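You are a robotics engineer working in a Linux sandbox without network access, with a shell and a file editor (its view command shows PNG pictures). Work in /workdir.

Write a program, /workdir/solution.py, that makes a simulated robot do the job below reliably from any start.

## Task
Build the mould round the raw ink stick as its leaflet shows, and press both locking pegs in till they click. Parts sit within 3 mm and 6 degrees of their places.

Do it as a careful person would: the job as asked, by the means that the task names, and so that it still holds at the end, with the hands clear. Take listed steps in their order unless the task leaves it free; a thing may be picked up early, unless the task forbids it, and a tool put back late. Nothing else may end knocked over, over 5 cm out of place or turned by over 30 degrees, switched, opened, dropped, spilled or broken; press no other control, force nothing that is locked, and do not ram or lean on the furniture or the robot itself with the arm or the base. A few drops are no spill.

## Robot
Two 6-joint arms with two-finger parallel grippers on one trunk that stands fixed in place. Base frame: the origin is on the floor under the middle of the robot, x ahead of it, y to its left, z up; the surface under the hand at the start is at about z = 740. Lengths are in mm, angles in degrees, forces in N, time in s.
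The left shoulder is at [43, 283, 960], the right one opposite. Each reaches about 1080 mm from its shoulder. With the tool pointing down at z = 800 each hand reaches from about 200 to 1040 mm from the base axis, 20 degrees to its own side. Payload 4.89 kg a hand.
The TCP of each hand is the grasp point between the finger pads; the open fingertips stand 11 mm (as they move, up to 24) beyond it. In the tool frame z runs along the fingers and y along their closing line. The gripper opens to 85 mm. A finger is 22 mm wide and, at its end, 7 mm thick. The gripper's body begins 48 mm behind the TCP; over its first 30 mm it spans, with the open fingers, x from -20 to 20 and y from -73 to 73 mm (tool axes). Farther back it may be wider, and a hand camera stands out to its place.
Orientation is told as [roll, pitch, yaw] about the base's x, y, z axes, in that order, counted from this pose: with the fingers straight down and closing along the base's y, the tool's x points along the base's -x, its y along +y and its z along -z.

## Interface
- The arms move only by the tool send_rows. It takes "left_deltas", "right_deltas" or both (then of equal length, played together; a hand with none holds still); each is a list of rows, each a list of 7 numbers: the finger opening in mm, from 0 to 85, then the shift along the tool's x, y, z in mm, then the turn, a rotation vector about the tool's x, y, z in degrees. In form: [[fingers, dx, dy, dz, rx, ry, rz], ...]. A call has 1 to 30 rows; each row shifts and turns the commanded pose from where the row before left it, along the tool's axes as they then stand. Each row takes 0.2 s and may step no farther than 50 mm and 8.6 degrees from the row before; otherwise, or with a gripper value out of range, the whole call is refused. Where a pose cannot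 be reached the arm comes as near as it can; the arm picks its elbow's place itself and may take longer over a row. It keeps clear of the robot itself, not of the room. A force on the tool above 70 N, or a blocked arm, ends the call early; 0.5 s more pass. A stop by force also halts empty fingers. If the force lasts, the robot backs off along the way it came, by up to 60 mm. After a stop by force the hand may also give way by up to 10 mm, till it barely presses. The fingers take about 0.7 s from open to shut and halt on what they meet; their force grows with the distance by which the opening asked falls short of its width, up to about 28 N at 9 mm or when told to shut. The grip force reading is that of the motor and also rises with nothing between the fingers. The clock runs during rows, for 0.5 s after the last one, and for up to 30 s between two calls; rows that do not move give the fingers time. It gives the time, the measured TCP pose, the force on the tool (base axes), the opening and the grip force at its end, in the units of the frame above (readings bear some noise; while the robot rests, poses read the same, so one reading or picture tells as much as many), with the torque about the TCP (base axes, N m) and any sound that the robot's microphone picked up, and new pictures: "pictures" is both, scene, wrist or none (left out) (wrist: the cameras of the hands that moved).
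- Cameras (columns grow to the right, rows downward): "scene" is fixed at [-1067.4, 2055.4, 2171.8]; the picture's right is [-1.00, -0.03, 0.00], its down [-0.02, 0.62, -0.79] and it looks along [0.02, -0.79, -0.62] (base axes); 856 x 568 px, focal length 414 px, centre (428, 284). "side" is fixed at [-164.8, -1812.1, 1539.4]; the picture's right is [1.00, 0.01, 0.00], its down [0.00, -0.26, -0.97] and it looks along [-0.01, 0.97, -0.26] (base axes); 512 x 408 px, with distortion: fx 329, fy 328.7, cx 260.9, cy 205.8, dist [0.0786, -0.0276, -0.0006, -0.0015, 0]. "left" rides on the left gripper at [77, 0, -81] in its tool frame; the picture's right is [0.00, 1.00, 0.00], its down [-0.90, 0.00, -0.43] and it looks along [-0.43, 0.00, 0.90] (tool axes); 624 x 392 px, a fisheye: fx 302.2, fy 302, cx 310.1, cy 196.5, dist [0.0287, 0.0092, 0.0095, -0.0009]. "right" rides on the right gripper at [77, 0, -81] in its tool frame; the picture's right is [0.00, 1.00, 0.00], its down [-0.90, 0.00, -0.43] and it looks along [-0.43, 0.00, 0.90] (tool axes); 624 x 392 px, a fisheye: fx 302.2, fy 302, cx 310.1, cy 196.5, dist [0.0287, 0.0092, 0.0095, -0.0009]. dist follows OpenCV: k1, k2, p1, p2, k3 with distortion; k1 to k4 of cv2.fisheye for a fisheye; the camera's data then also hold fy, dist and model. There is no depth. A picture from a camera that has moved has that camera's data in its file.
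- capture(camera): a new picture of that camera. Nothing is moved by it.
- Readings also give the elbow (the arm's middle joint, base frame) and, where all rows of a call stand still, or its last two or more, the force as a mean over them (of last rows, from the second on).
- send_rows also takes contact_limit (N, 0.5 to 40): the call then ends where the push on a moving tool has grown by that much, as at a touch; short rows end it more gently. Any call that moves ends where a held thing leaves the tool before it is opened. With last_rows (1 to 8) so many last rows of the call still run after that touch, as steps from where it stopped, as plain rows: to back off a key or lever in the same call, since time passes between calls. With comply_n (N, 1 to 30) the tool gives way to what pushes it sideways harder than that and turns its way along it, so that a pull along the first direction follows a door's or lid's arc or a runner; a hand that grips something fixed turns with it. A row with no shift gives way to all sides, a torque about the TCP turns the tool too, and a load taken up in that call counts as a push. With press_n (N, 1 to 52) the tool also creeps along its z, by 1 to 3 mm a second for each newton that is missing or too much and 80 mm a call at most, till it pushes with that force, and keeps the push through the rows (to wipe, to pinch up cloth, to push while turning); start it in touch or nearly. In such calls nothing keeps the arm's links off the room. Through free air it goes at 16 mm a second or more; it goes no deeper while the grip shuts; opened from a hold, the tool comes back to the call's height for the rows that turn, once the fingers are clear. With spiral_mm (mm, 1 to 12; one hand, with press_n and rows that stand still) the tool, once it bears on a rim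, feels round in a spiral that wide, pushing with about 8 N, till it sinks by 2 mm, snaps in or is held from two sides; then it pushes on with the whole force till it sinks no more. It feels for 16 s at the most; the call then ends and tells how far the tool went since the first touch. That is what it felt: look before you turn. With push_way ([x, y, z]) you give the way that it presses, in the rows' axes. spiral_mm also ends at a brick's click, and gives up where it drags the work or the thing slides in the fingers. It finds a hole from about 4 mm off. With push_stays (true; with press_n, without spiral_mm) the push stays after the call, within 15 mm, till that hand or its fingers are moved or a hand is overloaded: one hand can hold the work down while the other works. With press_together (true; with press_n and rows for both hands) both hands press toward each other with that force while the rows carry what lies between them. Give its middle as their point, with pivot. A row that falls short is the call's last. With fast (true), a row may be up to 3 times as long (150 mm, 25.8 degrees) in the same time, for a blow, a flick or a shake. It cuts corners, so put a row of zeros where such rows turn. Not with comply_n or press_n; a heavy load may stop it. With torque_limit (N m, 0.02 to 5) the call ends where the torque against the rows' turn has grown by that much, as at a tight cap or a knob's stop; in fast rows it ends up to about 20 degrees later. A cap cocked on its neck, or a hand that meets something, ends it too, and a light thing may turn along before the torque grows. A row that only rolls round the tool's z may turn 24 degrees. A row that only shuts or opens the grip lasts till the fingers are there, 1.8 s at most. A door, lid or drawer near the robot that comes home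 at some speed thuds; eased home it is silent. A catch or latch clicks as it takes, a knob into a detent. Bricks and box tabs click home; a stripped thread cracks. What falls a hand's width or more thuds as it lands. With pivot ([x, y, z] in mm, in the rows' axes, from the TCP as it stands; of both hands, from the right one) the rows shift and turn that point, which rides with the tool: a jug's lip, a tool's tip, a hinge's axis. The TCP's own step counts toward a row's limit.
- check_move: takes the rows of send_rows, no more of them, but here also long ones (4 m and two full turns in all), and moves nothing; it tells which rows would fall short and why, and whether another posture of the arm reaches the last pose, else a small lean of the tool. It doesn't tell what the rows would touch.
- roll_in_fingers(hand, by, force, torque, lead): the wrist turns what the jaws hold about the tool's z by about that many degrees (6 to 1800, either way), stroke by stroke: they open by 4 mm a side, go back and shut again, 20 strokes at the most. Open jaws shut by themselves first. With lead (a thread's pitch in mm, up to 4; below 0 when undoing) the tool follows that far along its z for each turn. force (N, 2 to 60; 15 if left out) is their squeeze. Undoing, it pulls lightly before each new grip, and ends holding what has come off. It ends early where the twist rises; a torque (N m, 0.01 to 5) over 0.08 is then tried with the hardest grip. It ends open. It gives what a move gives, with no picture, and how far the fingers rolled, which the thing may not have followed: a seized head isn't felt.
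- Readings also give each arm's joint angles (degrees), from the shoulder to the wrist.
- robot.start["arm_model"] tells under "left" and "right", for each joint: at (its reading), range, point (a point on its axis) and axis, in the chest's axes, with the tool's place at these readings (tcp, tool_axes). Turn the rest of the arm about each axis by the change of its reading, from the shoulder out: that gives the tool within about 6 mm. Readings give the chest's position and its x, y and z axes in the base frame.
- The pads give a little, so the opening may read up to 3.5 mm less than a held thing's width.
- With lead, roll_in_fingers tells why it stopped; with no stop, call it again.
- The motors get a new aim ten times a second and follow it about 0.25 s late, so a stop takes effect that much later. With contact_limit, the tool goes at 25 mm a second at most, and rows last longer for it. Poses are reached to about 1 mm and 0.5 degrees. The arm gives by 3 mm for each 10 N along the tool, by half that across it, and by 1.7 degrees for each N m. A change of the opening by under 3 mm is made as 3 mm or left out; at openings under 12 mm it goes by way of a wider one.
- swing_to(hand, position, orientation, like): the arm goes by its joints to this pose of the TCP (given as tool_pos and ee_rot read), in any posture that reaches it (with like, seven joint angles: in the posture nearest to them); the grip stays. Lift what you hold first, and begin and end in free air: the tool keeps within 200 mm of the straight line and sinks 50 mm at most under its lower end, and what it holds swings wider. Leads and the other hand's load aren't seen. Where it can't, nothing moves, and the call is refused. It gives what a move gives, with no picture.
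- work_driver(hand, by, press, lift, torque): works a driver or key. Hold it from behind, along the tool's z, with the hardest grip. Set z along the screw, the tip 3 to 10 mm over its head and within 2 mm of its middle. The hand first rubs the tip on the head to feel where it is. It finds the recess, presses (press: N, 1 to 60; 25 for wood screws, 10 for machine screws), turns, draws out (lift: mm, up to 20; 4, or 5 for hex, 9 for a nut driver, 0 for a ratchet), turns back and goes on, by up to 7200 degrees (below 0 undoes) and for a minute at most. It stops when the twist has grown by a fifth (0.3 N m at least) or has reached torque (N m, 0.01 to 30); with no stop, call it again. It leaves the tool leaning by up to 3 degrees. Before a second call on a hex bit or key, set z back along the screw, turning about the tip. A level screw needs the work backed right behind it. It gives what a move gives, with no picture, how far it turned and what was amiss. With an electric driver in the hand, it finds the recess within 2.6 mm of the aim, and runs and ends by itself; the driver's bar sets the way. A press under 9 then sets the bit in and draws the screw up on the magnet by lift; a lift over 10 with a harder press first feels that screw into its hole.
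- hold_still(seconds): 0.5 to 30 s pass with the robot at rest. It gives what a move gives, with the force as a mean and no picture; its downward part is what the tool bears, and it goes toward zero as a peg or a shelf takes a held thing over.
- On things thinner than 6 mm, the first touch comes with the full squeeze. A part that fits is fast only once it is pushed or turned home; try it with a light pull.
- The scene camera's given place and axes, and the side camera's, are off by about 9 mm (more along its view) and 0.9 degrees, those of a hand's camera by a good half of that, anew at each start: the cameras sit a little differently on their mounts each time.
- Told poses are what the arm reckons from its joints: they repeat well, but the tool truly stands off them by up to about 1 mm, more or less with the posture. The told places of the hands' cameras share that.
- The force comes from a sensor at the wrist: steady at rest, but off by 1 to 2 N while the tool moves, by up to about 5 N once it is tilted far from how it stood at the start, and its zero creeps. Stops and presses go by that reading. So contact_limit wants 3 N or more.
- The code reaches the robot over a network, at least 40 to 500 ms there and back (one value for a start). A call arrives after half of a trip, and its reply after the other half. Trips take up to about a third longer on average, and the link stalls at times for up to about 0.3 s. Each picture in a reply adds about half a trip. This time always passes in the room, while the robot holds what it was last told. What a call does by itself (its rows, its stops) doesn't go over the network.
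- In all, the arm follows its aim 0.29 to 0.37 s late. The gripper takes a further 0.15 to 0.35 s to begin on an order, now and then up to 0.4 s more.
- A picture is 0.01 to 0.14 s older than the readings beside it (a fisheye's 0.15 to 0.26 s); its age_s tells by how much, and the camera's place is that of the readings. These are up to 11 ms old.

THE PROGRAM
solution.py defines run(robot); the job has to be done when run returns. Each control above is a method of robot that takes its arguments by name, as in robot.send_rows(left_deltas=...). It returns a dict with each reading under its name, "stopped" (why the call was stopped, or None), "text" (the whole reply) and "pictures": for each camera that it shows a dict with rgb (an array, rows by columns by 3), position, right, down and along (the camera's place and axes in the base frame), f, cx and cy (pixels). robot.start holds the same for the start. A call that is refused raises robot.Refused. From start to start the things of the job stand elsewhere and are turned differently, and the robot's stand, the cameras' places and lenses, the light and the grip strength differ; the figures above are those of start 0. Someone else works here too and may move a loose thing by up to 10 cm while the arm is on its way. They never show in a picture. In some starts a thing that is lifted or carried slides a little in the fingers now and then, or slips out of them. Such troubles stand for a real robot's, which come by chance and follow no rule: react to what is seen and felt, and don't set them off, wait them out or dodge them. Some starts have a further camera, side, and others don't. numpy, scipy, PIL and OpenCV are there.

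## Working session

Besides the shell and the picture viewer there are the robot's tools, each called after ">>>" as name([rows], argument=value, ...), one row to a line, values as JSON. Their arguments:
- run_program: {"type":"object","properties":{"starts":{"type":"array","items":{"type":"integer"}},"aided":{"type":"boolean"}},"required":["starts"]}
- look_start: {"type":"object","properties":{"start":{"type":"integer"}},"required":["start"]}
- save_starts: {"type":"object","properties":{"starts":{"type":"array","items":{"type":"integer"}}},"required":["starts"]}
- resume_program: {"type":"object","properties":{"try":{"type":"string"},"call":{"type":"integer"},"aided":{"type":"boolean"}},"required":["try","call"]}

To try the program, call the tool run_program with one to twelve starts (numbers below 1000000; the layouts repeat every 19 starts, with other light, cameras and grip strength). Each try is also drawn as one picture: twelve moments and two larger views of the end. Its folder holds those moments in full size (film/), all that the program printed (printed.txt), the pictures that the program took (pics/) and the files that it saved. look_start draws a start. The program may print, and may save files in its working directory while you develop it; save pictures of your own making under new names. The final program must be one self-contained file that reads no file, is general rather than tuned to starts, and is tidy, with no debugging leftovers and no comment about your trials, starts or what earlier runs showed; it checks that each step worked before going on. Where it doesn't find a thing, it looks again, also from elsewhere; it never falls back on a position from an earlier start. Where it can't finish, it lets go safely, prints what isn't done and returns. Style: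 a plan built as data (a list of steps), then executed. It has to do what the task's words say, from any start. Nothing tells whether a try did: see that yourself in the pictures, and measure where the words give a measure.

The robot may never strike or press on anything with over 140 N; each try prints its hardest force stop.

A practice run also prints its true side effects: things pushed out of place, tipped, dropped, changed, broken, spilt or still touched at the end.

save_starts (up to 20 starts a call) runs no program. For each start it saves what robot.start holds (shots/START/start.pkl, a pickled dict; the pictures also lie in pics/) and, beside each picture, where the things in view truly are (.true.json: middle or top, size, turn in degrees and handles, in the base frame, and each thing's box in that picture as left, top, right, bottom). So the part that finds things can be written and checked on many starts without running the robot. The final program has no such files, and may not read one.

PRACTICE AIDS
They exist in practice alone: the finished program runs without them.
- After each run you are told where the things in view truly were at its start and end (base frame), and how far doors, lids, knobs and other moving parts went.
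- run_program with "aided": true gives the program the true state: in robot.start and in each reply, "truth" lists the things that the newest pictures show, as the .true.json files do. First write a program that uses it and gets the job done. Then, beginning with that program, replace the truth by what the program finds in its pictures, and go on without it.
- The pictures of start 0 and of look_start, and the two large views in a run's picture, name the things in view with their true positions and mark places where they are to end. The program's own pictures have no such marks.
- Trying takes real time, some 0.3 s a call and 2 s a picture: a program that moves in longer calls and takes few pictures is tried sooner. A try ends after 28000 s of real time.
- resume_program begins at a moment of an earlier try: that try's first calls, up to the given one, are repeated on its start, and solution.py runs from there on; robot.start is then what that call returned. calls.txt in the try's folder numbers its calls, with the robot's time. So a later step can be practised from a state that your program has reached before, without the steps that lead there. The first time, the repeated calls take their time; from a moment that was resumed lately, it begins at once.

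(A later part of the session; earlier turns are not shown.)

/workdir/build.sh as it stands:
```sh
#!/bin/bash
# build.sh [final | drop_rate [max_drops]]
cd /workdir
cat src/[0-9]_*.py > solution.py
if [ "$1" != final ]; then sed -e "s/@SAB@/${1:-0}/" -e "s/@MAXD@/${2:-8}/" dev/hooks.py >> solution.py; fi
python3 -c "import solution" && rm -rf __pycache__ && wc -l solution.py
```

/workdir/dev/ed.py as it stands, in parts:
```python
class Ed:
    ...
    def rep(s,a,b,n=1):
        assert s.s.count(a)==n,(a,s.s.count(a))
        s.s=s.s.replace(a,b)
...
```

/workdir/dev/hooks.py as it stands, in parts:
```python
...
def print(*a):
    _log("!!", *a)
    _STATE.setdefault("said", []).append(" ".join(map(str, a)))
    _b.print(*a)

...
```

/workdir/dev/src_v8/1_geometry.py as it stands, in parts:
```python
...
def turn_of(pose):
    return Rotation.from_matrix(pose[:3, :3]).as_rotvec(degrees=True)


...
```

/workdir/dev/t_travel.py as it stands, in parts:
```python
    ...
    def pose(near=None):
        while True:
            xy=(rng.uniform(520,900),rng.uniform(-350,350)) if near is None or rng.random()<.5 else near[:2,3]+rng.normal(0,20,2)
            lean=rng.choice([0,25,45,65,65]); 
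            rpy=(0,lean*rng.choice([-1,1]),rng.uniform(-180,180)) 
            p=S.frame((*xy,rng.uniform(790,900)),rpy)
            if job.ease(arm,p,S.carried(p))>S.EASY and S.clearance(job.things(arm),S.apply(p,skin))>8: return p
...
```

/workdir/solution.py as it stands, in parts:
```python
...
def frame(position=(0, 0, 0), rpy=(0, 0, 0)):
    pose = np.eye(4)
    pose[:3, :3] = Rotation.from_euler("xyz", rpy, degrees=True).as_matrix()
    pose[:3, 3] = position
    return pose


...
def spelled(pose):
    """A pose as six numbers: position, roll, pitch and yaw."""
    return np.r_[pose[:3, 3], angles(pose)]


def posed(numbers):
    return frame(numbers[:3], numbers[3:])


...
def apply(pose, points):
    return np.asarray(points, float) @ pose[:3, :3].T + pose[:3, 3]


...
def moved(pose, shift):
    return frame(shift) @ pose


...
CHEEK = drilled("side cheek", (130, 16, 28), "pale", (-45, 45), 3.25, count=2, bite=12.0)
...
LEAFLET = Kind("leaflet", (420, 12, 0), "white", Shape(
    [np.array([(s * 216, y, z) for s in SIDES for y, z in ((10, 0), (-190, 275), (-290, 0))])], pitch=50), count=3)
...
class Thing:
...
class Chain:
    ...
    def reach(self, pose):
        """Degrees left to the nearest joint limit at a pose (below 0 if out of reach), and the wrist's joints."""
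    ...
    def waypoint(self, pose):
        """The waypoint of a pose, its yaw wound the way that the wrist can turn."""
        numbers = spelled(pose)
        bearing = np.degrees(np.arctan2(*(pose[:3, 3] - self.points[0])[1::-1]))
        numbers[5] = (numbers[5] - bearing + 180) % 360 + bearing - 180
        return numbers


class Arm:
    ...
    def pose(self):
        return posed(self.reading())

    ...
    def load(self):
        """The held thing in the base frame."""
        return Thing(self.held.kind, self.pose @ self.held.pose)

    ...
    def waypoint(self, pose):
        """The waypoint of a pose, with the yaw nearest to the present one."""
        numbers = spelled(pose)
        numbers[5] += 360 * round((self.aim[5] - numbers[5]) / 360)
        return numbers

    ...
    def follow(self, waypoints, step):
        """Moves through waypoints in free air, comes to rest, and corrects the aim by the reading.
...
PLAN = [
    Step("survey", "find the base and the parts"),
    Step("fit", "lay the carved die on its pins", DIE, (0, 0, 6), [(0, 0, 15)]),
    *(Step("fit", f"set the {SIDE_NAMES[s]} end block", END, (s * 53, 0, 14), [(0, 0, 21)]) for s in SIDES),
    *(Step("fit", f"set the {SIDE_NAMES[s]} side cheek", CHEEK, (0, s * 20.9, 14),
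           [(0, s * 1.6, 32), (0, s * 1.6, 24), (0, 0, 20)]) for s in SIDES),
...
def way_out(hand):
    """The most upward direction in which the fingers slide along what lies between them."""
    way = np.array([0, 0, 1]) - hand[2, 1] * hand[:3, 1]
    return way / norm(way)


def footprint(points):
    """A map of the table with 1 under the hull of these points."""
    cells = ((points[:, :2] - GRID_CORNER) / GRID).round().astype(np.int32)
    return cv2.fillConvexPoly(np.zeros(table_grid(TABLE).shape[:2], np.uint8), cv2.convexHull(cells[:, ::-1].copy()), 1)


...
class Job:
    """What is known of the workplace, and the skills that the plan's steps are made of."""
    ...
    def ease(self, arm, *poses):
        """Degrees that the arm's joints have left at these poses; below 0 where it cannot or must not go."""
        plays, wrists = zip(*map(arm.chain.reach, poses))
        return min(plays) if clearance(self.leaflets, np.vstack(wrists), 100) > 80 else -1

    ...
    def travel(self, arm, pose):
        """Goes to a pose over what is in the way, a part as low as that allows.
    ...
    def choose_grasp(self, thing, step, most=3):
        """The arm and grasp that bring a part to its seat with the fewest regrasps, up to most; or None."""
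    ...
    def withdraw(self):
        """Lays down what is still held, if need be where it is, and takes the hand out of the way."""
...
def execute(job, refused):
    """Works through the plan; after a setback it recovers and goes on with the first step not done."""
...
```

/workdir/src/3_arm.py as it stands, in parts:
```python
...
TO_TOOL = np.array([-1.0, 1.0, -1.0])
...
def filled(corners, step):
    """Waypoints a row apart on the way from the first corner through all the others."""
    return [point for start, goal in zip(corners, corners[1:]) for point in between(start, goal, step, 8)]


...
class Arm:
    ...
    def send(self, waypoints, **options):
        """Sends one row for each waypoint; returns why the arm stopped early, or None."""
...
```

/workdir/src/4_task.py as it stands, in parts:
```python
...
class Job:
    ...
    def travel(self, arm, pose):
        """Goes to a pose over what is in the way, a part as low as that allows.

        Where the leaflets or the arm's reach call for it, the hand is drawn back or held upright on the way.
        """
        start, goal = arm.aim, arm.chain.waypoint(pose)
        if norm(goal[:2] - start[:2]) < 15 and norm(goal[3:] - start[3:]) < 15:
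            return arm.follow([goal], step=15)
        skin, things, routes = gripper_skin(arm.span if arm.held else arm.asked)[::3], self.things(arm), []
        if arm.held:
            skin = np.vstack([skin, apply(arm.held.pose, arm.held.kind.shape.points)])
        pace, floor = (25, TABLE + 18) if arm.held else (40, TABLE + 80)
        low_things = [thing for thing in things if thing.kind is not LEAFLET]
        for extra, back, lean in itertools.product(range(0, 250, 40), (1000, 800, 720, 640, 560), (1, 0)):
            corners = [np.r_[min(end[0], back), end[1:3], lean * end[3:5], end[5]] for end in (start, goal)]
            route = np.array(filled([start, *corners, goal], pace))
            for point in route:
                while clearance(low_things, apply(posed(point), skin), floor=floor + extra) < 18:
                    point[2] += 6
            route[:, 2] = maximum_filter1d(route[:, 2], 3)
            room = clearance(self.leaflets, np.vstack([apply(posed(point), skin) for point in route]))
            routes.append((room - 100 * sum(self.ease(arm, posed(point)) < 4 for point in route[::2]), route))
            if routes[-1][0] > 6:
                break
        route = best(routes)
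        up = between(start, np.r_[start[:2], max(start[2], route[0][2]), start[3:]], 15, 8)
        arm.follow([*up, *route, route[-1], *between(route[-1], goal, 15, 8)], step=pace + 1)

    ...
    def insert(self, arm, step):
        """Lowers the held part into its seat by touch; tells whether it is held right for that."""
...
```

```bash
cd /workdir && cat > dev/t_70032.py <<'EOF'
import sys,pickle,time,importlib.util,numpy as np,cv2
def mod(path,name):
    spec=importlib.util.spec_from_file_location(name,path); m=importlib.util.module_from_spec(spec); sys.modules[name]=m; spec.loader.exec_module(m); return m
S=mod(sys.argv[1],'S')
class R: Refused=RuntimeError
r=R(); r.start=pickle.load(open('/workdir/shots/0/start.pkl','rb'))
job=S.Job(r); arm=job.arm=job.arms[0]
for a in job.arms: a.base=S.frame((797,-50,760),(0,0,90))
job.leaflets=[S.Thing(S.LEAFLET,S.frame((895,-64,740),(0,0,91)))]
T=S.Thing; F=S.frame
job.loose=[T(S.INK,F((674,167,746),(0,0,92))),T(S.RED,F((799,141,749),(0,0,-121))),T(S.YOKE,F((645,-32,746),(0,0,-134))),T(S.PEG,F((856,-27,749.5),(0,0,-11))),T(S.PEG,F((812,-203,749.5),(0,0,-152))),T(S.HOLDER,F((667,-248,756),(0,0,-90)))]
for s in S.PLAN[1:5]: job.seated[s]=T(s.kind,F(s.seat)); job.done.add(s)
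pts=np.vstack([S.apply(t.pose,t.kind.shape.corners) for t in job.loose]+[[(932,219,0),(593,102,0),(820,-343,0)]])
job.outside=cv2.distanceTransform(1-S.footprint(pts),cv2.DIST_L2,3)*S.GRID
cheek=T(S.CHEEK,F((629,-150,805),(0,90,179))@F(rpy=(90,0,0))); job.fallen=[cheek]
p=np.array([604.8,-150,910.9,-.7,65,179.2]); arm.reply=dict(r.start); arm.reply.update(left_tool_pos=p[:3],left_ee_rot=p[3:])
arm.aim=arm.chain.waypoint(S.posed(p)); print('start',arm.aim,arm.chain.reach(S.posed(p))[0])
a,g=job.choose_grasp(cheek,S.PLAN[5]); hand=cheek.pose@g.pose
print(a.side,S.spelled(hand).round(1),g.width,g.moves,a.chain.waypoint(hand).round(1),job.ease(a,hand))
arm.asked=25; got=[]; arm.follow=lambda w,step: got.extend(w)
job.travel(arm,S.moved(hand,30*S.way_out(hand)))
for w in got: print(w.round(),round(arm.chain.reach(S.posed(w))[0]),round(job.ease(arm,S.posed(w))))
EOF
python3 dev/t_70032.py dev/final_v8.py; python3 dev/t_70032.py solution.py; for n in 180 183; do cat runs/034_start70032/pics/${n}_left.json | tr -d ' \n' | cut -c1-300; echo; done
```

```text
start [ 6.048e+02 -1.500e+02  9.109e+02 -7.000e-01  6.500e+01 -1.808e+02] 20.174114867123734
right [ 629.5 -120.7  815.2    0.    65.    89. ] 16.0 1 [ 629.5 -120.7  815.2    0.    65.    89. ] 25.682960606484173
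[ 605. -150.  911.   -1.   65. -181.] 20 20
[ 582. -150.  911.   -1.   65. -181.] 21 21
[ 560. -150.  911.   -1.   65. -181.] 23 23
[ 560. -149.  911.   -1.   65. -173.] 23 23
[ 560. -148.  909.   -1.   65. -165.] 17 17
[ 560. -147.  907.   -1.   65. -157.] 12 12
[ 560. -147.  905.   -1.   65. -149.] 10 10
[ 560. -146.  903.   -1.   65. -141.] 10 10
[ 560. -145.  901.   -1.   65. -133.] 13 13
[ 560. -144.  899.   -1.   65. -125.] 16 16
[ 560. -143.  897.   -1.   65. -117.] 21 21
[ 560. -142.  895.   -1.   65. -109.] 7 7
[ 560. -141.  896.   -0.   65. -101.] -1 -1
[ 560. -141.  900.   -0.   65.  -94.] -1 -1
[ 560. -140.  900.   -0.   65.  -86.] -1 -1
[ 560. -139.  900.   -0.   65.  -78.] -1 -1
[ 560. -138.  900.   -0.   65.  -70.] -1 -1
[ 560. -137.  900.   -0.   65.  -62.] -1 -1
[ 560. -136.  900.   -0.   65.  -54.] -1 -1
[ 560. -135.  900.   -0.   65.  -46.] -1 -1
[ 560. -134.  900.   -0.   65.  -38.] -1 -1
[ 560. -134.  900.   -0.   65.  -30.] -1 -1
[ 560. -133.  898.   -0.   65.  -22.] -1 -1
[ 560. -132.  896.   -0.   65.  -14.] -1 -1
[ 560. -131.  894.   -0.   65.   -6.] -1 -1
[ 560. -130.  894.   -0.   65.    2.] -1 -1
[ 560. -129.  899.   -0.   65.   10.] -1 -1
[ 560. -128.  899.   -0.   65.   18.] 20 20
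[ 560. -128.  899.   -0.   65.   26.] 32 32
[ 560. -127.  899.   -0.   65.   33.] 26 26
[ 560. -126.  899.   -0.   65.   41.] 21 21
[ 560. -125.  899.   -0.   65.   49.] 17 17
[ 560. -124.  897.   -0.   65.   57.] 13 13
[ 560. -123.  895.   -0.   65.   65.] 11 11
[ 560. -122.  893.   -0.   65.   73.] 10 10
[ 560. -122.  879.   -0.   65.   81.] 12 12
[ 560. -121.  911.    0.   65.   89.] 16 16
[ 595. -121.  911.    0.   65.   89.] 15 15
[ 630. -121.  911.    0.   65.   89.] 15 15
[ 630. -121.  911.    0.   65.   89.] 15 15
[ 630. -121.  898.    0.   65.   89.] 15 15
[ 630. -121.  885.    0.   65.   89.] 15 15
[ 630. -121.  872.    0.   65.   89.] 15 15
[ 630. -121.  858.    0.   65.   89.] 15 15
[ 630. -121.  845.    0.   65.   89.] 15 15
start [ 6.048e+02 -1.500e+02  9.109e+02 -7.000e-01  6.500e+01 -1.808e+02] 20.174114867123734
right [ 629.5 -120.7  815.2    0.    65.    89. ] 16.0 1 [ 629.5 -120.7  815.2    0.    65.    89. ] 25.682960606484173
[ 605. -150.  917.   -1.   65. -181.] 20 20
[ 605. -150.  917.   -1.   58. -181.] 25 25
[ 605. -150.  917.   -1.   51. -181.] 28 28
[ 605. -150.  917.   -0.   43. -181.] 30 30
[ 605. -150.  917.   -0.   36. -181.] 32 32
[ 605. -150.  917.   -0.   29. -181.] 33 33
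[ 605. -150.  917.   -0.   22. -181.] 33 33
[ 605. -150.  917.   -0.   14. -181.] 33 33
[ 605. -150.  917.   -0.    7. -181.] 32 32
[ 605. -150.  917.   -0.    0. -181.] 31 31
[ 606. -149.  917.    0.    0. -173.] 39 39
[ 606. -148.  917.    0.    0. -165.] 46 46
[ 607. -147.  917.    0.    0. -157.] 54 54
[ 608. -147.  917.    0.    0. -149.] 59 59
[ 608. -146.  917.    0.    0. -141.] 59 59
[ 609. -145.  917.    0.    0. -133.] 59 59
[ 610. -144.  917.    0.    0. -125.] 59 59
[ 611. -143.  917.    0.    0. -117.] 59 59
[ 611. -142.  917.    0.    0. -109.] 59 59
[ 612. -141.  917.    0.    0. -101.] 59 59
[ 613. -141.  916.    0.    0.  -94.] 59 59
[ 614. -140.  916.    0.    0.  -86.] 59 59
[ 614. -139.  916.    0.    0.  -78.] 59 59
[ 615. -138.  916.    0.    0.  -70.] 59 59
[ 616. -137.  916.    0.    0.  -62.] 59 59
[ 616. -136.  916.    0.    0.  -54.] 59 59
[ 617. -135.  916.    0.    0.  -46.] 59 59
[ 618. -134.  916.    0.    0.  -38.] 59 59
[ 619. -134.  916.    0.    0.  -30.] 59 59
[ 619. -133.  916.    0.    0.  -22.] 59 59
[ 620. -132.  916.    0.    0.  -14.] 59 59
[ 621. -131.  916.    0.    0.   -6.] 59 59
[ 622. -130.  916.    0.    0.    2.] 59 59
[ 622. -129.  917.    0.    0.   10.] 59 59
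[ 623. -128.  917.    0.    0.   18.] 59 59
[ 624. -128.  917.    0.    0.   26.] 59 59
[ 624. -127.  917.    0.    0.   33.] 59 59
[ 625. -126.  917.    0.    0.   41.] 59 59
[ 626. -125.  917.    0.    0.   49.] 59 59
[ 627. -124.  917.    0.    0.   57.] 59 59
[ 627. -123.  917.    0.    0.   65.] 59 59
[ 628. -122.  917.    0.    0.   73.] 59 59
[ 629. -122.  917.    0.    0.   81.] 59 59
[ 630. -121.  917.    0.    0.   89.] 52 52
[ 630. -121.  917.    0.    7.   89.] 54 54
[ 630. -121.  917.    0.   14.   89.] 56 56
[ 630. -121.  917.    0.   22.   89.] 56 56
[ 630. -121.  917.    0.   29.   89.] 49 49
[ 630. -121.  917.    0.   36.   89.] 42 42
[ 630. -121.  917.    0.   43.   89.] 35 35
[ 630. -121.  917.    0.   51.   89.] 28 28
[ 630. -121.  917.    0.   58.   89.] 21 21
[ 630. -121.  911.    0.   65.   89.] 15 15
[ 630. -121.  911.    0.   65.   89.] 15 15
[ 630. -121.  898.    0.   65.   89.] 15 15
[ 630. -121.  885.    0.   65.   89.] 15 15
[ 630. -121.  872.    0.   65.   89.] 15 15
[ 630. -121.  858.    0.   65.   89.] 15 15
[ 630. -121.  845.    0.   65.   89.] 15 15

cat: runs/034_start70032/pics/180_left.json: No such file or directory
cat: runs/034_start70032/pics/183_left.json: No such file or directory
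```

```bash
cd /workdir && sed -i 's/lean=rng.choice(\[0,25,45,65,65\]); /lean=rng.choice(LEANS)/; s/^out=\[\]/out=[]; LEANS=eval(sys.argv[4])/; s/rpy=(0,lean\*rng.choice(\[-1,1\]),rng.uniform(-180,180)) /rpy=(0,lean*rng.choice([-1,1,1]),rng.uniform(-180,180))/' dev/t_travel.py && (OMP_NUM_THREADS=1 timeout 560 python3 dev/t_travel.py dev/final_v8.py 2 500 "[45,65,65,69]" > /tmp/old.txt &  OMP_NUM_THREADS=1 timeout 560 python3 dev/t_travel.py solution.py 2 500 "[45,65,65,69]" > /tmp/new.txt; wait); tail -12 /tmp/old.txt; echo; cat /tmp/new.txt
```

```text
right 797 50 [ 777.  270.  824.    0.   65. -113.] [536. 168. 863.   0.  69. 169.] -1 40.0 3.8
left 797 0 [ 676.  -98.  899.   -0.   45. -166.] [694. -68. 894.   0.  45. 109.] -1 40.0 2.7
right 697 50 [ 524.   96.  819.   -0.   65. -116.] [510. 105. 899.   0.  45.  96.] 1.9 40.0 2.5
right 697 50 [564. 157. 829.   0.  65. -85.] [563. 153. 838.   0.  65. 162.] -1 40.0 3.7
right 797 50 [ 774.  120.  858.    0.   65. -117.] [782. 111. 888.  -0.  65. 177.] -1 40.0 4.5
left 697 50 [ 561.   -5.  832.    0.   69. -100.] [573.  15. 830.   0.  69.   8.] -1 40.0 2.5
right 747 -50 [523. 102. 805.  -0.  65. 104.] [508. 100. 865.   0.  65. -49.] -1.6 40.0 2.1
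left 747 0 [ 530.  -13.  885.    0.   65. -157.] [ 521. -230.  870.    0.   65.   81.] -1.3 40.0 2.6
left 697 -50 [ 587. -287.  873.   -0.  -69.    3.] [ 628. -307.  867.    0.   65. -161.] -2.0 40.0 2.6
left 697 50 [ 607. -269.  808.    0.   45.  157.] [ 547. -270.  807.    0.   45.   39.] -1 40.0 3.6
right 697 0 [679. 297. 876.   0.  65. 167.] [ 778. -328.  885.   -0.   65. -134.] -1 40.0 3.6
bad reach 38 bad room 0 of 500 time 0.29 4.9

right 797 50 [ 753. -209.  889.    0.   45. -109.] [778. 214. 803.  -0.  65. 173.] -1 40.0 0.6
right 697 -50 [ 681.  255.  854.    0.   45. -166.] [ 811. -218.  884.   -0.   69. -133.] -1 24.0 0.1
bad reach 2 bad room 0 of 500 time 0.06 0.8
```

```bash
cd /workdir && python3 - <<'EOF'
import sys; sys.path.insert(0,'dev')
from ed import Ed
with Ed('src/4_task.py') as rep:
    rep('for point in route[::2]), route))','for point in route), route))')
EOF
./build.sh final; (OMP_NUM_THREADS=1 timeout 560 python3 dev/t_travel.py solution.py 3 1200 "[0,25,45,65,65,69]" > /tmp/old.txt &  OMP_NUM_THREADS=1 timeout 560 python3 dev/t_travel.py solution.py 2 1000 "[45,65,65,69]" > /tmp/new.txt; wait); tail -12 /tmp/old.txt; echo; cat /tmp/new.txt
```

```text
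1673 solution.py
right 747 -50 [ 548.  331.  793.    0.   45. -111.] [ 581.  356.  853.   -0.   45. -175.] -1.4 29.9 11.9
bad reach 1 bad room 0 of 1200 time 0.07 11.9

left 697 -50 [ 672. -346.  830.   -0.   69.   78.] [ 803.  275.  844.    0.   69. -148.] -0.9 40.0 10.6
bad reach 1 bad room 0 of 1000 time 0.09 10.6
```

```bash
cd /workdir && ./build.sh 0 && python3 - <<'EOF'
import pickle, numpy as np
s=pickle.load(open('shots/0/start.pkl','rb'))
d={k:v for k,v in s.items() if k not in('pictures','text','truth')}
d['pictures']={c:{k:np.asarray(s['pictures'][c][k]).tolist() for k in('position','right','down','along')} for c in('left','right')}
open('solution.py','a').write('''

_START = %r
class _Proxy:
    def __init__(self, robot):
        self._r, self.start, self.Refused = robot, _START, robot.Refused
    def __getattr__(self, name):
        return getattr(self._r, name)

def run(robot):
    job = Job(_Proxy(robot))
    for arm in job.arms:
        arm.reply = robot.start
        arm.aim = arm.chain.waypoint(arm.pose)
    arm = job.arm = job.arms[0]
    arm.asked = 36
    try:
        arm.follow([np.r_[560, -150, 911, -1, 65, -181], np.r_[560, -121, 911, 0, 65, 89]], step=41)
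    except Setback as e:
        print("forced:", e, spelled(arm.pose).round(1), arm.aim.round(1))
    job.fallen = [Thing(CHEEK, frame((629, -150, 805), (0, 90, 179)) @ frame(rpy=(90, 0, 0)))]
    for s in PLAN[1:5]:
        job.seated[s] = Thing(s.kind, frame(s.seat)); job.done.add(s)
    job.leaflets = [Thing(LEAFLET, frame((895, -64, 740), (0, 0, 91)))]
    try:
        execute(job, robot.Refused)
    finally:
        job.withdraw()
    print("left over", [step.name for step in PLAN if step not in job.done])
''' % d)
EOF
python3 -c "import solution"; rm -rf __pycache__
```

```text
1823 solution.py
```

>>> resume_program(try="034_start70032", call=187, aided=true)

```text
start 70032: the program ran to its end; ended at 645 s after 30 calls; force stops 5, the hardest at 388 N; side effects: pressed on blue bench with the arm or base; picture: runs/039_start70032/film.png
truly, at the start (base frame, mm): carved die middle [932.0, 219.0, 746.0], turned -167.0 degrees; end block middle [662.0, 83.0, 754.0], turned 43.0 degrees; side cheek middle [870.0, -121.0, 754.0], turned 94.0 degrees; end block middle [593.0, 102.0, 754.0], turned 146.0 degrees; side cheek middle [820.0, -343.0, 754.0], turned 176.0 degrees; raw ink stick middle [674.0, 167.0, 746.0], turned 92.0 degrees; red pressing block middle [799.0, 141.0, 749.0], turned -121.0 degrees; mould yoke middle [645.0, -32.0, 746.0], turned -134.0 degrees; blue locking peg middle [856.0, -27.0, 749.0], turned -11.0 degrees; blue locking peg middle [812.0, -203.0, 749.0], turned -152.0 degrees; brass brush cap middle [720.0, 435.0, 761.0], turned -90.0 degrees; cork stopper middle [797.0, 437.0, 751.0], turned -90.0 degrees; pocket brush middle [639.0, 485.0, 752.0], turned 0.0 degrees; peg holder middle [667.0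, -248.0, 756.0], turned -90.0 degrees; brush rest middle [640.0, 500.0, 746.0], turned -90.0 degrees; white mixing dish middle [720.0, 512.0, 749.0], turned -90.0 degrees
truly, at the end (base frame, mm): carved die middle [797.0, -50.0, 766.0], turned -90.0 degrees; end block middle [797.0, -102.0, 774.0], turned 90.0 degrees; side cheek middle [710.0, -103.0, 748.0], turned 111.0 degrees; end block middle [797.0, 4.0, 774.0], turned 90.0 degrees; side cheek middle [818.0, -50.0, 774.0], turned 90.0 degrees; raw ink stick middle [674.0, 167.0, 746.0], turned 92.0 degrees; red pressing block middle [799.0, 141.0, 749.0], turned -121.0 degrees; mould yoke middle [661.0, -19.0, 746.0], turned -132.0 degrees; blue locking peg middle [856.0, -27.0, 749.0], turned -11.0 degrees; blue locking peg middle [812.0, -203.0, 749.0], turned -152.0 degrees; mould leaflet middle [998.0, -64.0, 873.0], turned -89.0 degrees; peg holder middle [646.0, -258.0, 756.0], turned -91.0 degrees; blue-bound cane middle [625.0, -755.0, 755.0], turned -179.0 degrees; white-bound cane middle [671.0, -755.0, 755.0], turned -179.0 degrees
02e+02 -9.000e-01  6.520e+01 -1.489e+02]
find the base and the parts: the left arm stopped: stopped in row 4 (left hand): the force on the tool passed its limit at 388 N (the readings are from after the stop); the commanded pose is now the measured one
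find the base and the parts: the left arm stopped: stopped in row 3 (left hand): the force on the tool passed its limit at 158 N (the readings are from after the stop); the commanded pose is now the measured one
find the base and the parts: the left arm stopped: out of reach
find the base and the parts: row 11 steps farther than a row can; nothing moved
find the base and the parts: row 11 steps farther than a row can; nothing moved
find the base and the parts: row 11 steps farther than a row can; nothing moved
find the base and the parts: row 11 steps farther than a row can; nothing moved
find the base and the parts: row 11 steps farther than a row can; nothing moved
find the base and the parts: row 11 steps farther than a row can; nothing moved
find the base and the parts: row 11 steps farther than a row can; nothing moved
find the base and the parts: row 11 steps farther than a row can; nothing moved
find the base and the parts: row 11 steps farther than a row can; nothing moved
find the base and the parts: row 11 steps farther than a row can; nothing moved
find the base and the parts: row 11 steps farther than a row can; nothing moved
find the base and the parts: row 11 steps farther than a row can; nothing moved
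find the base and the parts: row 11 steps farther than a row can; nothing moved
find the base and the parts: row 11 steps farther than a row can; nothing moved
find the base and the parts: row 11 steps farther than a row can; nothing moved
find the base and the parts: row 11 steps farther than a row can; nothing moved
find the base and the parts: row 11 steps farther than a row can; nothing moved
find the base and the parts: row 11 steps farther than a row can; nothing moved
find the base and the parts: row 11 steps farther than a row can; nothing moved
find the base and the parts: row 11 steps farther than a row can; nothing moved
find the base and the parts: row 11 steps farther than a row can; nothing moved
left over ['find the base and the parts', 'set the second side cheek', 'put in the ink stick', 'put in the pressing block', 'lay the yoke on the posts', 'stick the first peg in', 'press the first peg home', 'stick the second peg in', 'press the second peg home', 'check the finished mould']
```

```bash
cd /workdir && cut -c1-420 runs/039_start70032/log.txt | head -30; cat runs/039_start70032/calls.txt | tail -32 | tr '\n' ';'; head -3 runs/039_start70032/printed.txt | cut -c1-300
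```

```text
  send t=541.4 {} -> out of reach [] at [559.9, -141.6, 911.2, -0.6, 64.7, -109.0] aimz 911.2 F [-0.7, 3.3, -0.2] open 36.0
  send t=543.6 {} -> out of reach [] at [559.9, -146.0, 910.2, -0.9, 65.2, -148.9] aimz 910.2 F [0.4, 3.2, 0.2] open 36.0
  FOLLOW the left arm stopped: out of reach from [604.8, -150.0, 910.9, -0.7, 65.0, -180.8] to [560, -121, 911, 0, 65, 89] at [559.9, -146.0, 910.2, -0.9, 65.2, -148.9] doubt [0.4, 0.4, 0.4, 0.14, 0.14, 0.14] joints [55.0, 49.8, 0.0, 76.7, 132.7, 155.0, -97.3] F [0.4, 3.2, 0.2] None
!! forced: the left arm stopped: out of reach [ 5.599e+02 -1.460e+02  9.102e+02 -9.000e-01  6.520e+01 -1.489e+02] [ 5.599e+02 -1.460e+02  9.102e+02 -9.000e-01  6.520e+01 -1.489e+02]
  send t=546.0 {} -> stopped in row 4 (left hand): the force on the tool passed its limit a [] at [641.6, -134.8, 805.7, 18.7, 77.2, -122.2] aimz 805.7 F [106.4, 14.0, -141.1] open 22.1
  FOLLOW the left arm stopped: stopped in row 4 (left hand): the force on the tool passed its limit at 388 N (the readings are from after the stop); the commanded pose is now the measured one from [559.9, -146.0, 910.2, -0.9, 65.2, -148.9] to [560.0, 200.0, 1060.0, 0.0, -0.0, 0.0] at [641.6, -134.8, 805.7, 18.7, 77.2, -122.2] doubt [0.4, 0.4, 5.02, 0.14, 0.14, 0.14] joints [51.0, 69.6, 0.0, 61.1, 132.8, 167.9, -88.0]
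!! find the base and the parts: the left arm stopped: stopped in row 4 (left hand): the force on the tool passed its limit at 388 N (the readings are from after the stop); the commanded pose is now the measured one
> recover [find the base and the parts]
  send t=548.3 {} -> stopped in row 3 (left hand): the force on the tool passed its limit a [] at [664.8, -151.0, 849.8, 71.5, 74.5, -73.8] aimz 849.8 F [44.6, -5.1, 45.1] open 29.6
  FOLLOW the left arm stopped: stopped in row 3 (left hand): the force on the tool passed its limit at 158 N (the readings are from after the stop); the commanded pose is now the measured one from [641.6, -134.8, 805.7, 18.7, 77.2, -122.2] to [560.0, 200.0, 1060.0, 0.0, -0.0, 0.0] at [664.8, -151.0, 849.8, 71.5, 74.5, -73.8] doubt [0.4, 0.4, 5.02, 0.14, 0.14, 0.14] joints [50.3, 84.3, 0.0, 39.2, 169.7, 172.2, -122.9]
!! find the base and the parts: the left arm stopped: stopped in row 3 (left hand): the force on the tool passed its limit at 158 N (the readings are from after the stop); the commanded pose is now the measured one
> recover [find the base and the parts]
  send t=553.9 {} -> out of reach [] at [734.7, -148.6, 916.6, 20.2, 68.3, -134.0] aimz 916.6 F [50.1, 17.8, 16.0] open 79.2
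  send t=556.3 {} -> stopped in row 2 (left hand): the force on the tool passed its limit a [] at [780.8, -146.2, 830.4, 70.0, 64.5, -65.6] aimz 830.4 F [167.9, -47.2, -97.3] open 37.1
  FOLLOW the left arm stopped: out of reach from [664.8, -151.0, 849.8, 71.5, 74.5, -73.8] to [560.0, 200.0, 1060.0, 0.0, -0.0, 0.0] at [780.8, -146.2, 830.4, 70.0, 64.5, -65.6] doubt [0.4, 0.4, 5.02, 0.14, 0.14, 0.14] joints [44.7, 93.9, 0.1, 10.1, 121.2, 171.1, -83.3] F [167.9, -47.2, -97.3] stopped in row 2 (left hand): the force on the tool passed its limit at 357 N (the readings are from after the stop); the com
!! find the base and the parts: the left arm stopped: out of reach
> recover [find the base and the parts]
!! find the base and the parts: row 11 steps farther than a row can; nothing moved
> recover [find the base and the parts]
!! find the base and the parts: row 11 steps farther than a row can; nothing moved
> recover [find the base and the parts]
!! find the base and the parts: row 11 steps farther than a row can; nothing moved
> recover [find the base and the parts]
!! find the base and the parts: row 11 steps farther than a row can; nothing moved
> recover [find the base and the parts]
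!! find the base and the parts: row 11 steps farther than a row can; nothing moved
> recover [find the base and the parts]
!! find the base and the parts: row 11 steps farther than a row can; nothing moved
> recover [find the base and the parts]
!! find the base and the parts: row 11 steps farther than a row can; nothing moved
165 464.7 s capture;166 470.1 s send_rows;167 470.2 s capture;168 474.9 s send_rows;169 475.1 s capture;170 480.4 s send_rows;171 480.6 s capture;172 494.7 s send_rows;173 501.6 s send_rows;174 503.2 s send_rows;175 503.4 s capture;176 505.7 s send_rows;177 508.7 s send_rows;178 510.7 s send_rows;179 513.1 s send_rows;180 513.3 s capture;181 522.8 s send_rows;182 524.2 s send_rows;183 524.3 s capture;184 526.8 s send_rows;185 532.5 s send_rows;186 534.5 s send_rows;187 538.1 s send_rows;188 541.4 s send_rows;189 543.6 s send_rows;190 546.0 s send_rows;191 548.3 s send_rows;192 553.9 s send_rows;193 556.3 s send_rows;194 636.9 s send_rows;195 639.5 s send_rows;196 645.1 s send_rows;forced: the left arm stopped: out of reach [ 5.599e+02 -1.460e+02  9.102e+02 -9.000e-01  6.520e+01 -1.489e+02] [ 5.599e+02 -1.460e+02  9.102e+02 -9.000e-01  6.520e+01 -1.489e+02]
find the base and the parts: the left arm stopped: stopped in row 4 (left hand): the force on the tool passed its limit at 388 N (the readings are from after the stop); the commanded pose is now the measured one
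find the base and the parts: the left arm stopped: stopped in row 3 (left hand): the force on the tool passed its limit at 158 N (the readings are from after the stop); the commanded pose is now the measured one
```

View /workdir/runs/039_start70032/film.png

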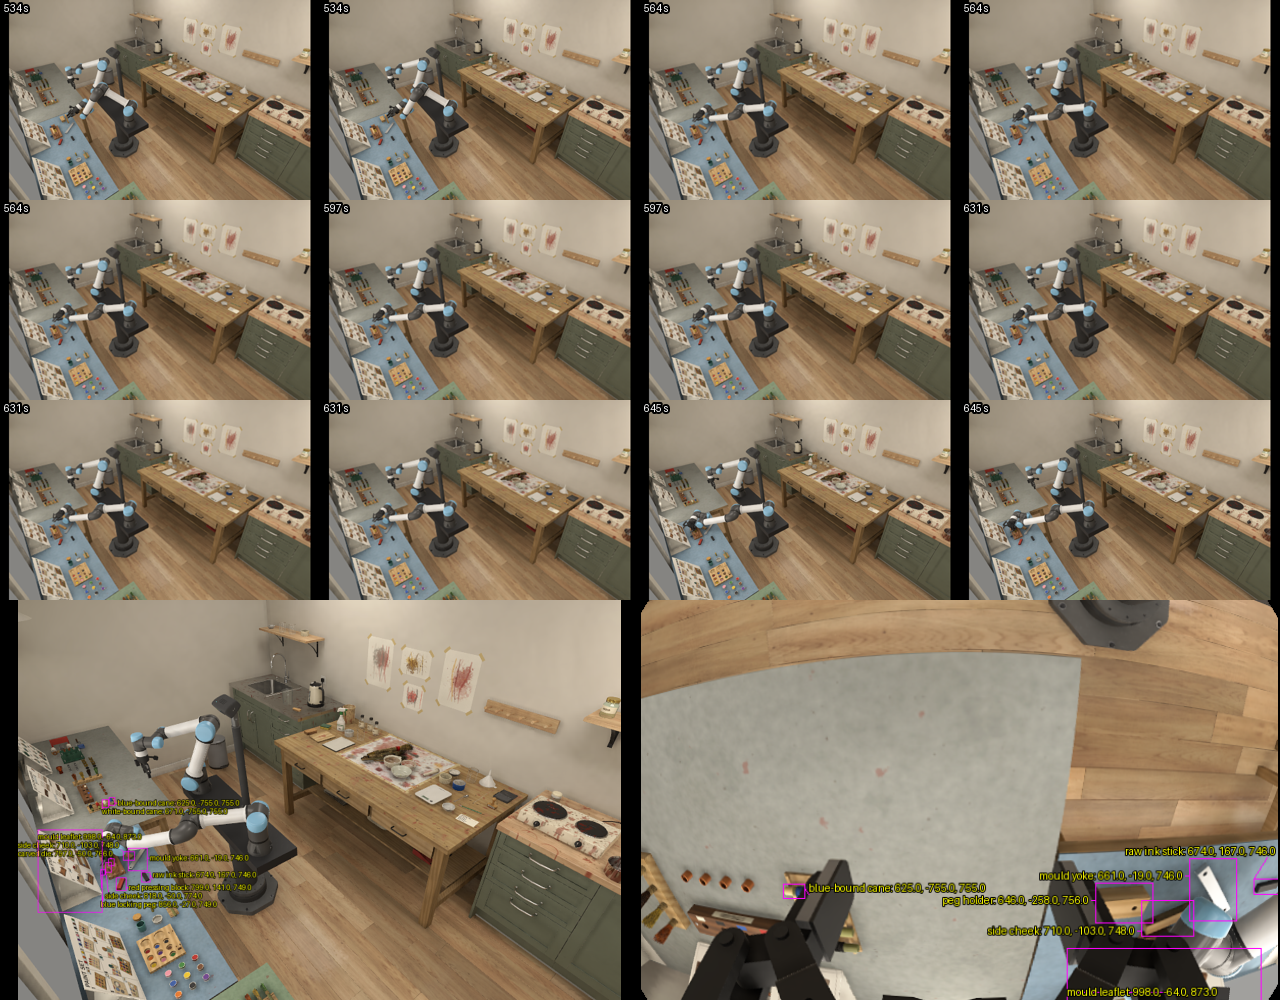

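```bash
cd /workdir && cat > solution.py <<'EOF'
import numpy as np
from scipy.spatial.transform import Rotation as R
def show(tag, r):
    print(tag, r["time"], r["left_tool_pos"], r["left_ee_rot"], r["left_joint angles"], r["stopped"], [(k, v) for k, v in r.items() if "reach" in k])
def run(robot):
    r = robot.start
    show("start", r)
    m = R.from_euler("xyz", r["left_ee_rot"], degrees=True).as_matrix()
    ax = m.T @ np.array([0,0,-1.0]) * np.array([-1,1,-1]) * 8
    print(robot.check_move(left_deltas=[[36,0,0,0,*ax]]*4)["text"])
    print(robot.check_move(left_deltas=[[36,0,0,0,*(ax/4)]]*16)["text"])
    r = robot.send_rows(left_deltas=[[36,0,0,0,0,0,0]]*4, pictures="none"); show("zeros", r)
    for i in range(4):
        r = robot.send_rows(left_deltas=[[36,0,0,0,*ax]], pictures="none"); show("back 8", r)
EOF
```

```text
(no output)
```

>>> resume_program(try="039_start70032", call=189, aided=true)

```text
start 70032: the program ran to its end; ended at 550 s after 7 calls; force stops 0; side effects: none; picture: runs/040_start70032/film.png
truly, at the start (base frame, mm): carved die middle [932.0, 219.0, 746.0], turned -167.0 degrees; end block middle [662.0, 83.0, 754.0], turned 43.0 degrees; side cheek middle [870.0, -121.0, 754.0], turned 94.0 degrees; end block middle [593.0, 102.0, 754.0], turned 146.0 degrees; side cheek middle [820.0, -343.0, 754.0], turned 176.0 degrees; raw ink stick middle [674.0, 167.0, 746.0], turned 92.0 degrees; red pressing block middle [799.0, 141.0, 749.0], turned -121.0 degrees; mould yoke middle [645.0, -32.0, 746.0], turned -134.0 degrees; blue locking peg middle [856.0, -27.0, 749.0], turned -11.0 degrees; blue locking peg middle [812.0, -203.0, 749.0], turned -152.0 degrees; brass brush cap middle [720.0,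 435.0, 761.0], turned -90.0 degrees; cork stopper middle [797.0, 437.0, 751.0], turned -90.0 degrees; pocket brush middle [639.0, 485.0, 752.0], turned 0.0 degrees; peg holder middle [667.0, -248.0, 756.0], turned -90.0 degrees; brush rest middle [640.0, 500.0, 746.0], turned -90.0 degrees; white mixing dish middle [720.0, 512.0, 749.0], turned -90.0 degrees
truly, at the end (base frame, mm): carved die middle [797.0, -50.0, 766.0], turned -90.0 degrees; end block middle [797.0, -102.0, 774.0], turned 90.0 degrees; side cheek middle [629.0, -150.0, 805.0], turned 179.0 degrees; end block middle [797.0, 4.0, 774.0], turned 90.0 degrees; side cheek middle [818.0, -50.0, 774.0], turned 90.0 degrees; raw ink stick middle [674.0, 167.0, 746.0], turned 92.0 degrees; red pressing block middle [799.0, 141.0, 749.0], turned -121.0 degrees; mould yoke middle [645.0, -32.0, 746.0], turned -134.0 degrees; blue locking peg middle [856.0, -27.0, 749.0], turned -11.0 degrees; blue locking peg middle [812.0, -203.0, 749.0], turned -152.0 degrees; peg holder middle [667.0, -248.0, 756.0], turned -90.0 degrees; blue-bound cane middle [625.0, -755.0, 755.0], turned -179.0 degrees; mould leaflet middle [998.0, -64.0, 873.0], turned -89.0 degrees; white-bound cane middle [671.0, -755.0, 755.0], turned -179.0 degrees
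start 543.6 [560.0, -145.9, 910.3] [-0.9, 65.2, -148.9] [55.0, 49.8, 0.0, 76.7, 132.7, 155.0, -97.3] None [('left hand out of reach, approached as far as the arm can', "row 7 (row 7: the arm would meet the robot's body; short by 1.0 mm and 8.0 degrees)")]
left hand would fall short: row 1, 2, 3, 4 (row 1: the arm would meet the robot's body; short by 0.0 mm and 8.0 degrees; another posture of the arm reaches the last pose)
every row is in reach
zeros 545.5 [560.0, -146.0, 910.4] [-0.9, 65.2, -148.9] [55.0, 49.8, 0.0, 76.7, 132.7, 155.1, -97.3] None []
back 8 546.5 [560.0, -146.0, 910.4] [-0.9, 65.2, -148.9] [55.0, 49.8, 0.0, 76.7, 132.7, 155.1, -97.3] None [('left hand out of reach, approached as far as the arm can', "row 1 (row 1: the arm would meet the robot's body; short by 0.0 mm and 8.0 degrees)")]
back 8 547.5 [560.0, -146.0, 910.4] [-0.9, 65.2, -148.9] [55.0, 49.8, 0.0, 76.6, 132.7, 155.1, -97.3] None [('left hand out of reach, approached as far as the arm can', "row 1 (row 1: the arm would meet the robot's body; short by 0.0 mm and 8.0 degrees)")]
back 8 548.6 [560.0, -146.0, 910.4] [-0.9, 65.2, -148.9] [55.0, 49.8, 0.0, 76.7, 132.7, 155.1, -97.3] None [('left hand out of reach, approached as far as the arm can', "row 1 (row 1: the arm would meet the robot's body; short by 0.0 mm and 8.0 degrees)")]
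back 8 549.6 [560.0, -146.0, 910.4] [-0.9, 65.2, -148.9] [55.0, 49.8, 0.0, 76.7, 132.7, 155.1, -97.3] None [('left hand out of reach, approached as far as the arm can', "row 1 (row 1: the arm would meet the robot's body; short by 0.0 mm and 8.0 degrees)")]
```

```bash
cd /workdir && ./build.sh final && python3 - <<'EOF'
import pickle, numpy as np
s=pickle.load(open('shots/0/start.pkl','rb'))
d={k:v for k,v in s.items() if k not in('pictures','text','truth')}
d['pictures']={c:{k:np.asarray(s['pictures'][c][k]).tolist() for k in('position','right','down','along')} for c in('left','right')}
head='''

_START = %r
class _Proxy:
    def __init__(self, robot):
        self._r, self.start, self.Refused = robot, _START, robot.Refused
    def __getattr__(self, name):
        return getattr(self._r, name)

def _resumed(robot):
    job = Job(_Proxy(robot))
    for arm in job.arms:
        arm.reply = robot.start
        arm.aim = arm.chain.waypoint(arm.pose)
    return job
''' % d
open('dev/resume_head.py','w').write(head)
open('solution.py','a').write(head+'''
def run(robot):
    np.set_printoptions(suppress=True, precision=1, linewidth=200)
    job = _resumed(robot)
    arm = job.arm = job.arms[0]
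    job.leaflets = [Thing(LEAFLET, frame((895, -64, 740), (0, 0, 91)))]
    job.fallen = [Thing(CHEEK, frame((629, -150, 805), (0, 90, 179)) @ frame(rpy=(90, 0, 0)))]
    got = []
    follow = arm.follow
    arm.follow = lambda w, step: got.extend(filled([arm.aim, *w], step))
    job.travel(arm, frame((560, 200, 1060)))
    path = [arm.aim] + got[:29]
    steps = [inv(posed(a)) @ posed(b) for a, b in zip(path, path[1:])]
    rows = [[85, *(step[:3, 3] * TO_TOOL), *(turn_of(step) * TO_TOOL)] for step in steps]
    print(robot.check_move(left_deltas=np.round(rows, 4).tolist())["text"])
    for w in got[:6]:
        t = arm.reply["time"]
        stop = arm.send([w])
        print(w, round(arm.chain.reach(posed(w))[0]), "->", spelled(arm.pose), arm.reply["left_joint angles"], round(arm.reply["time"] - t, 1), str(stop)[:60])
        if stop: break
''')
EOF
```

```text
1673 solution.py
```

>>> resume_program(try="039_start70032", call=189, aided=true)

```text
start 70032: the program ran to its end; ended at 546 s after 2 calls; force stops 1, the hardest at 380 N; side effects: pressed on blue bench with the arm or base; picture: runs/041_start70032/film.png
truly, at the start (base frame, mm): carved die middle [932.0, 219.0, 746.0], turned -167.0 degrees; end block middle [662.0, 83.0, 754.0], turned 43.0 degrees; side cheek middle [870.0, -121.0, 754.0], turned 94.0 degrees; end block middle [593.0, 102.0, 754.0], turned 146.0 degrees; side cheek middle [820.0, -343.0, 754.0], turned 176.0 degrees; raw ink stick middle [674.0, 167.0, 746.0], turned 92.0 degrees; red pressing block middle [799.0, 141.0, 749.0], turned -121.0 degrees; mould yoke middle [645.0, -32.0, 746.0], turned -134.0 degrees; blue locking peg middle [856.0, -27.0, 749.0], turned -11.0 degrees; blue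 locking peg middle [812.0, -203.0, 749.0], turned -152.0 degrees; brass brush cap middle [720.0, 435.0, 761.0], turned -90.0 degrees; cork stopper middle [797.0, 437.0, 751.0], turned -90.0 degrees; pocket brush middle [639.0, 485.0, 752.0], turned 0.0 degrees; peg holder middle [667.0, -248.0, 756.0], turned -90.0 degrees; brush rest middle [640.0, 500.0, 746.0], turned -90.0 degrees; white mixing dish middle [720.0, 512.0, 749.0], turned -90.0 degrees
truly, at the end (base frame, mm): carved die middle [797.0, -50.0, 766.0], turned -90.0 degrees; end block middle [797.0, -102.0, 774.0], turned 90.0 degrees; side cheek middle [701.0, -143.0, 759.0], turned 3.0 degrees; end block middle [797.0, 4.0, 774.0], turned 90.0 degrees; side cheek middle [818.0, -50.0, 774.0], turned 90.0 degrees; raw ink stick middle [674.0, 167.0, 746.0], turned 92.0 degrees; red pressing block middle [799.0, 141.0, 749.0], turned -121.0 degrees; mould yoke middle [645.0, -32.0, 746.0], turned -134.0 degrees; blue locking peg middle [856.0, -27.0, 749.0], turned -11.0 degrees; blue locking peg middle [812.0, -203.0, 749.0], turned -152.0 degrees; peg holder middle [667.0, -248.0, 756.0], turned -90.0 degrees; mould leaflet middle [998.0, -64.0, 873.0], turned -89.0 degrees; blue-bound cane middle [625.0, -755.0, 755.0], turned -179.0 degrees; white-bound cane middle [671.0, -755.0, 755.0], turned -179.0 degrees
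every row is in reach
[ 560.  -145.9  917.4   -0.9   65.2 -148.9] 10 -> [ 636.  -174.5  787.6   75.8   68.3  -71.6] [53.0, 88.2, 0.0, 39.6, 171.8, 172.3, -113.8] 2.1 stopped in row 1 (left hand): the force on the tool passed i
```

```bash
cd /workdir && cat > solution.py <<'EOF'
import numpy as np
from scipy.spatial.transform import Rotation as R
def show(tag, r):
    print(tag, r["time"], r["left_tool_pos"], r["left_ee_rot"], r["left_joint angles"], r["left_opening"], str(r["stopped"])[:50], [v for k, v in r.items() if "reach" in k])
    return r["stopped"]
def run(robot):
    r = robot.start
    m = R.from_euler("xyz", r["left_ee_rot"], degrees=True).as_matrix()
    up = m.T @ np.array([0,0,1.0]) * np.array([-1,1,-1])
    for op in (36, 85):
      for tag, row in (("lift1", [*up, 0, 0, 0]), ("lift7", [*(7*up), 0, 0, 0]), ("lift30", [*(30*up), 0, 0, 0]), ("down7", [*(-7*up), 0, 0, 0]), *((f"yaw{a}", [0,0,0,*(a*up)]) for a in (-8,-6,-4,-2,2,4,8))):
        print(op, tag, robot.check_move(left_deltas=[[op, *row]])["text"][:150])
    for tag, row in (("open", [85,0,0,0,0,0,0]), ("shut", [36,0,0,0,0,0,0]), ("lift 1", [36,*up,0,0,0]), ("lift 7", [36,*(7*up),0,0,0]), ("lift 7 open", [85,*(7*up),0,0,0])):
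        if show(tag, robot.send_rows(left_deltas=[row], pictures="none")): break
EOF
```

```text
(no output)
```

>>> resume_program(try="039_start70032", call=189, aided=true)

```text
start 70032: the program ran to its end; ended at 550 s after 23 calls; force stops 1, the hardest at 379 N; side effects: pressed on blue bench with the arm or base; picture: runs/042_start70032/film.png
truly, at the start (base frame, mm): carved die middle [932.0, 219.0, 746.0], turned -167.0 degrees; end block middle [662.0, 83.0, 754.0], turned 43.0 degrees; side cheek middle [870.0, -121.0, 754.0], turned 94.0 degrees; end block middle [593.0, 102.0, 754.0], turned 146.0 degrees; side cheek middle [820.0, -343.0, 754.0], turned 176.0 degrees; raw ink stick middle [674.0, 167.0, 746.0], turned 92.0 degrees; red pressing block middle [799.0, 141.0, 749.0], turned -121.0 degrees; mould yoke middle [645.0, -32.0, 746.0], turned -134.0 degrees; blue locking peg middle [856.0, -27.0, 749.0], turned -11.0 degrees; blue locking peg middle [812.0, -203.0, 749.0], turned -152.0 degrees; brass brush cap middle [720.0, 435.0, 761.0], turned -90.0 degrees; cork stopper middle [797.0, 437.0, 751.0], turned -90.0 degrees; pocket brush middle [639.0, 485.0, 752.0], turned 0.0 degrees; peg holder middle [667.0, -248.0, 756.0], turned -90.0 degrees; brush rest middle [640.0, 500.0, 746.0], turned -90.0 degrees; white mixing dish middle [720.0, 512.0, 749.0], turned -90.0 degrees
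truly, at the end (base frame, mm): carved die middle [797.0, -50.0, 766.0], turned -90.0 degrees; end block middle [797.0, -102.0, 774.0], turned 90.0 degrees; side cheek middle [679.0, -80.0, 748.0], turned 35.0 degrees; end block middle [797.0, 4.0, 774.0], turned 90.0 degrees; side cheek middle [818.0, -50.0, 774.0], turned 90.0 degrees; raw ink stick middle [674.0, 167.0, 746.0], turned 92.0 degrees; red pressing block middle [799.0, 141.0, 749.0], turned -121.0 degrees; mould yoke middle [645.0, -32.0, 746.0], turned -134.0 degrees; blue locking peg middle [856.0, -27.0, 749.0], turned -11.0 degrees; blue locking peg middle [812.0, -203.0, 749.0], turned -152.0 degrees; peg holder middle [667.0, -248.0, 756.0], turned -90.0 degrees; mould leaflet middle [998.0, -64.0, 873.0], turned -89.0 degrees; blue-bound cane middle [625.0, -755.0, 755.0], turned -179.0 degrees; white-bound cane middle [671.0, -755.0, 755.0], turned -179.0 degrees
36 lift1 every row is in reach
36 lift7 every row is in reach
36 lift30 every row is in reach
36 down7 every row is in reach
36 yaw-8 left hand would fall short: row 1 (row 1: the arm would meet the robot's body; short by 0.0 mm and 8.0 degrees; another posture of the arm reaches the
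36 yaw-6 left hand would fall short: row 1 (row 1: the arm would meet the robot's body; short by 0.0 mm and 6.0 degrees; another posture of the arm reaches the
36 yaw-4 left hand would fall short: row 1 (row 1: the arm would meet the robot's body; short by 0.0 mm and 4.0 degrees; no clear posture reaches the last pose
36 yaw-2 every row is in reach
36 yaw2 every row is in reach
36 yaw4 every row is in reach
36 yaw8 every row is in reach
85 lift1 every row is in reach
85 lift7 every row is in reach
85 lift30 every row is in reach
85 down7 every row is in reach
85 yaw-8 left hand would fall short: row 1 (row 1: the arm would meet the robot's body; short by 0.0 mm and 8.0 degrees; another posture of the arm reaches the
85 yaw-6 left hand would fall short: row 1 (row 1: the arm would meet the robot's body; short by 0.0 mm and 6.0 degrees; another posture of the arm reaches the
85 yaw-4 left hand would fall short: row 1 (row 1: the arm would meet the robot's body; short by 0.0 mm and 4.0 degrees; no clear posture reaches the last pose
85 yaw-2 every row is in reach
85 yaw2 every row is in reach
85 yaw4 every row is in reach
85 yaw8 every row is in reach
open 549.2 [636.0, -178.6, 787.1] [76.0, 66.7, -72.3] [53.2, 88.6, 0.0, 38.7, 173.7, 171.5, -114.5] 30.3 stopped in row 1 (left hand): the force on the too []
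```

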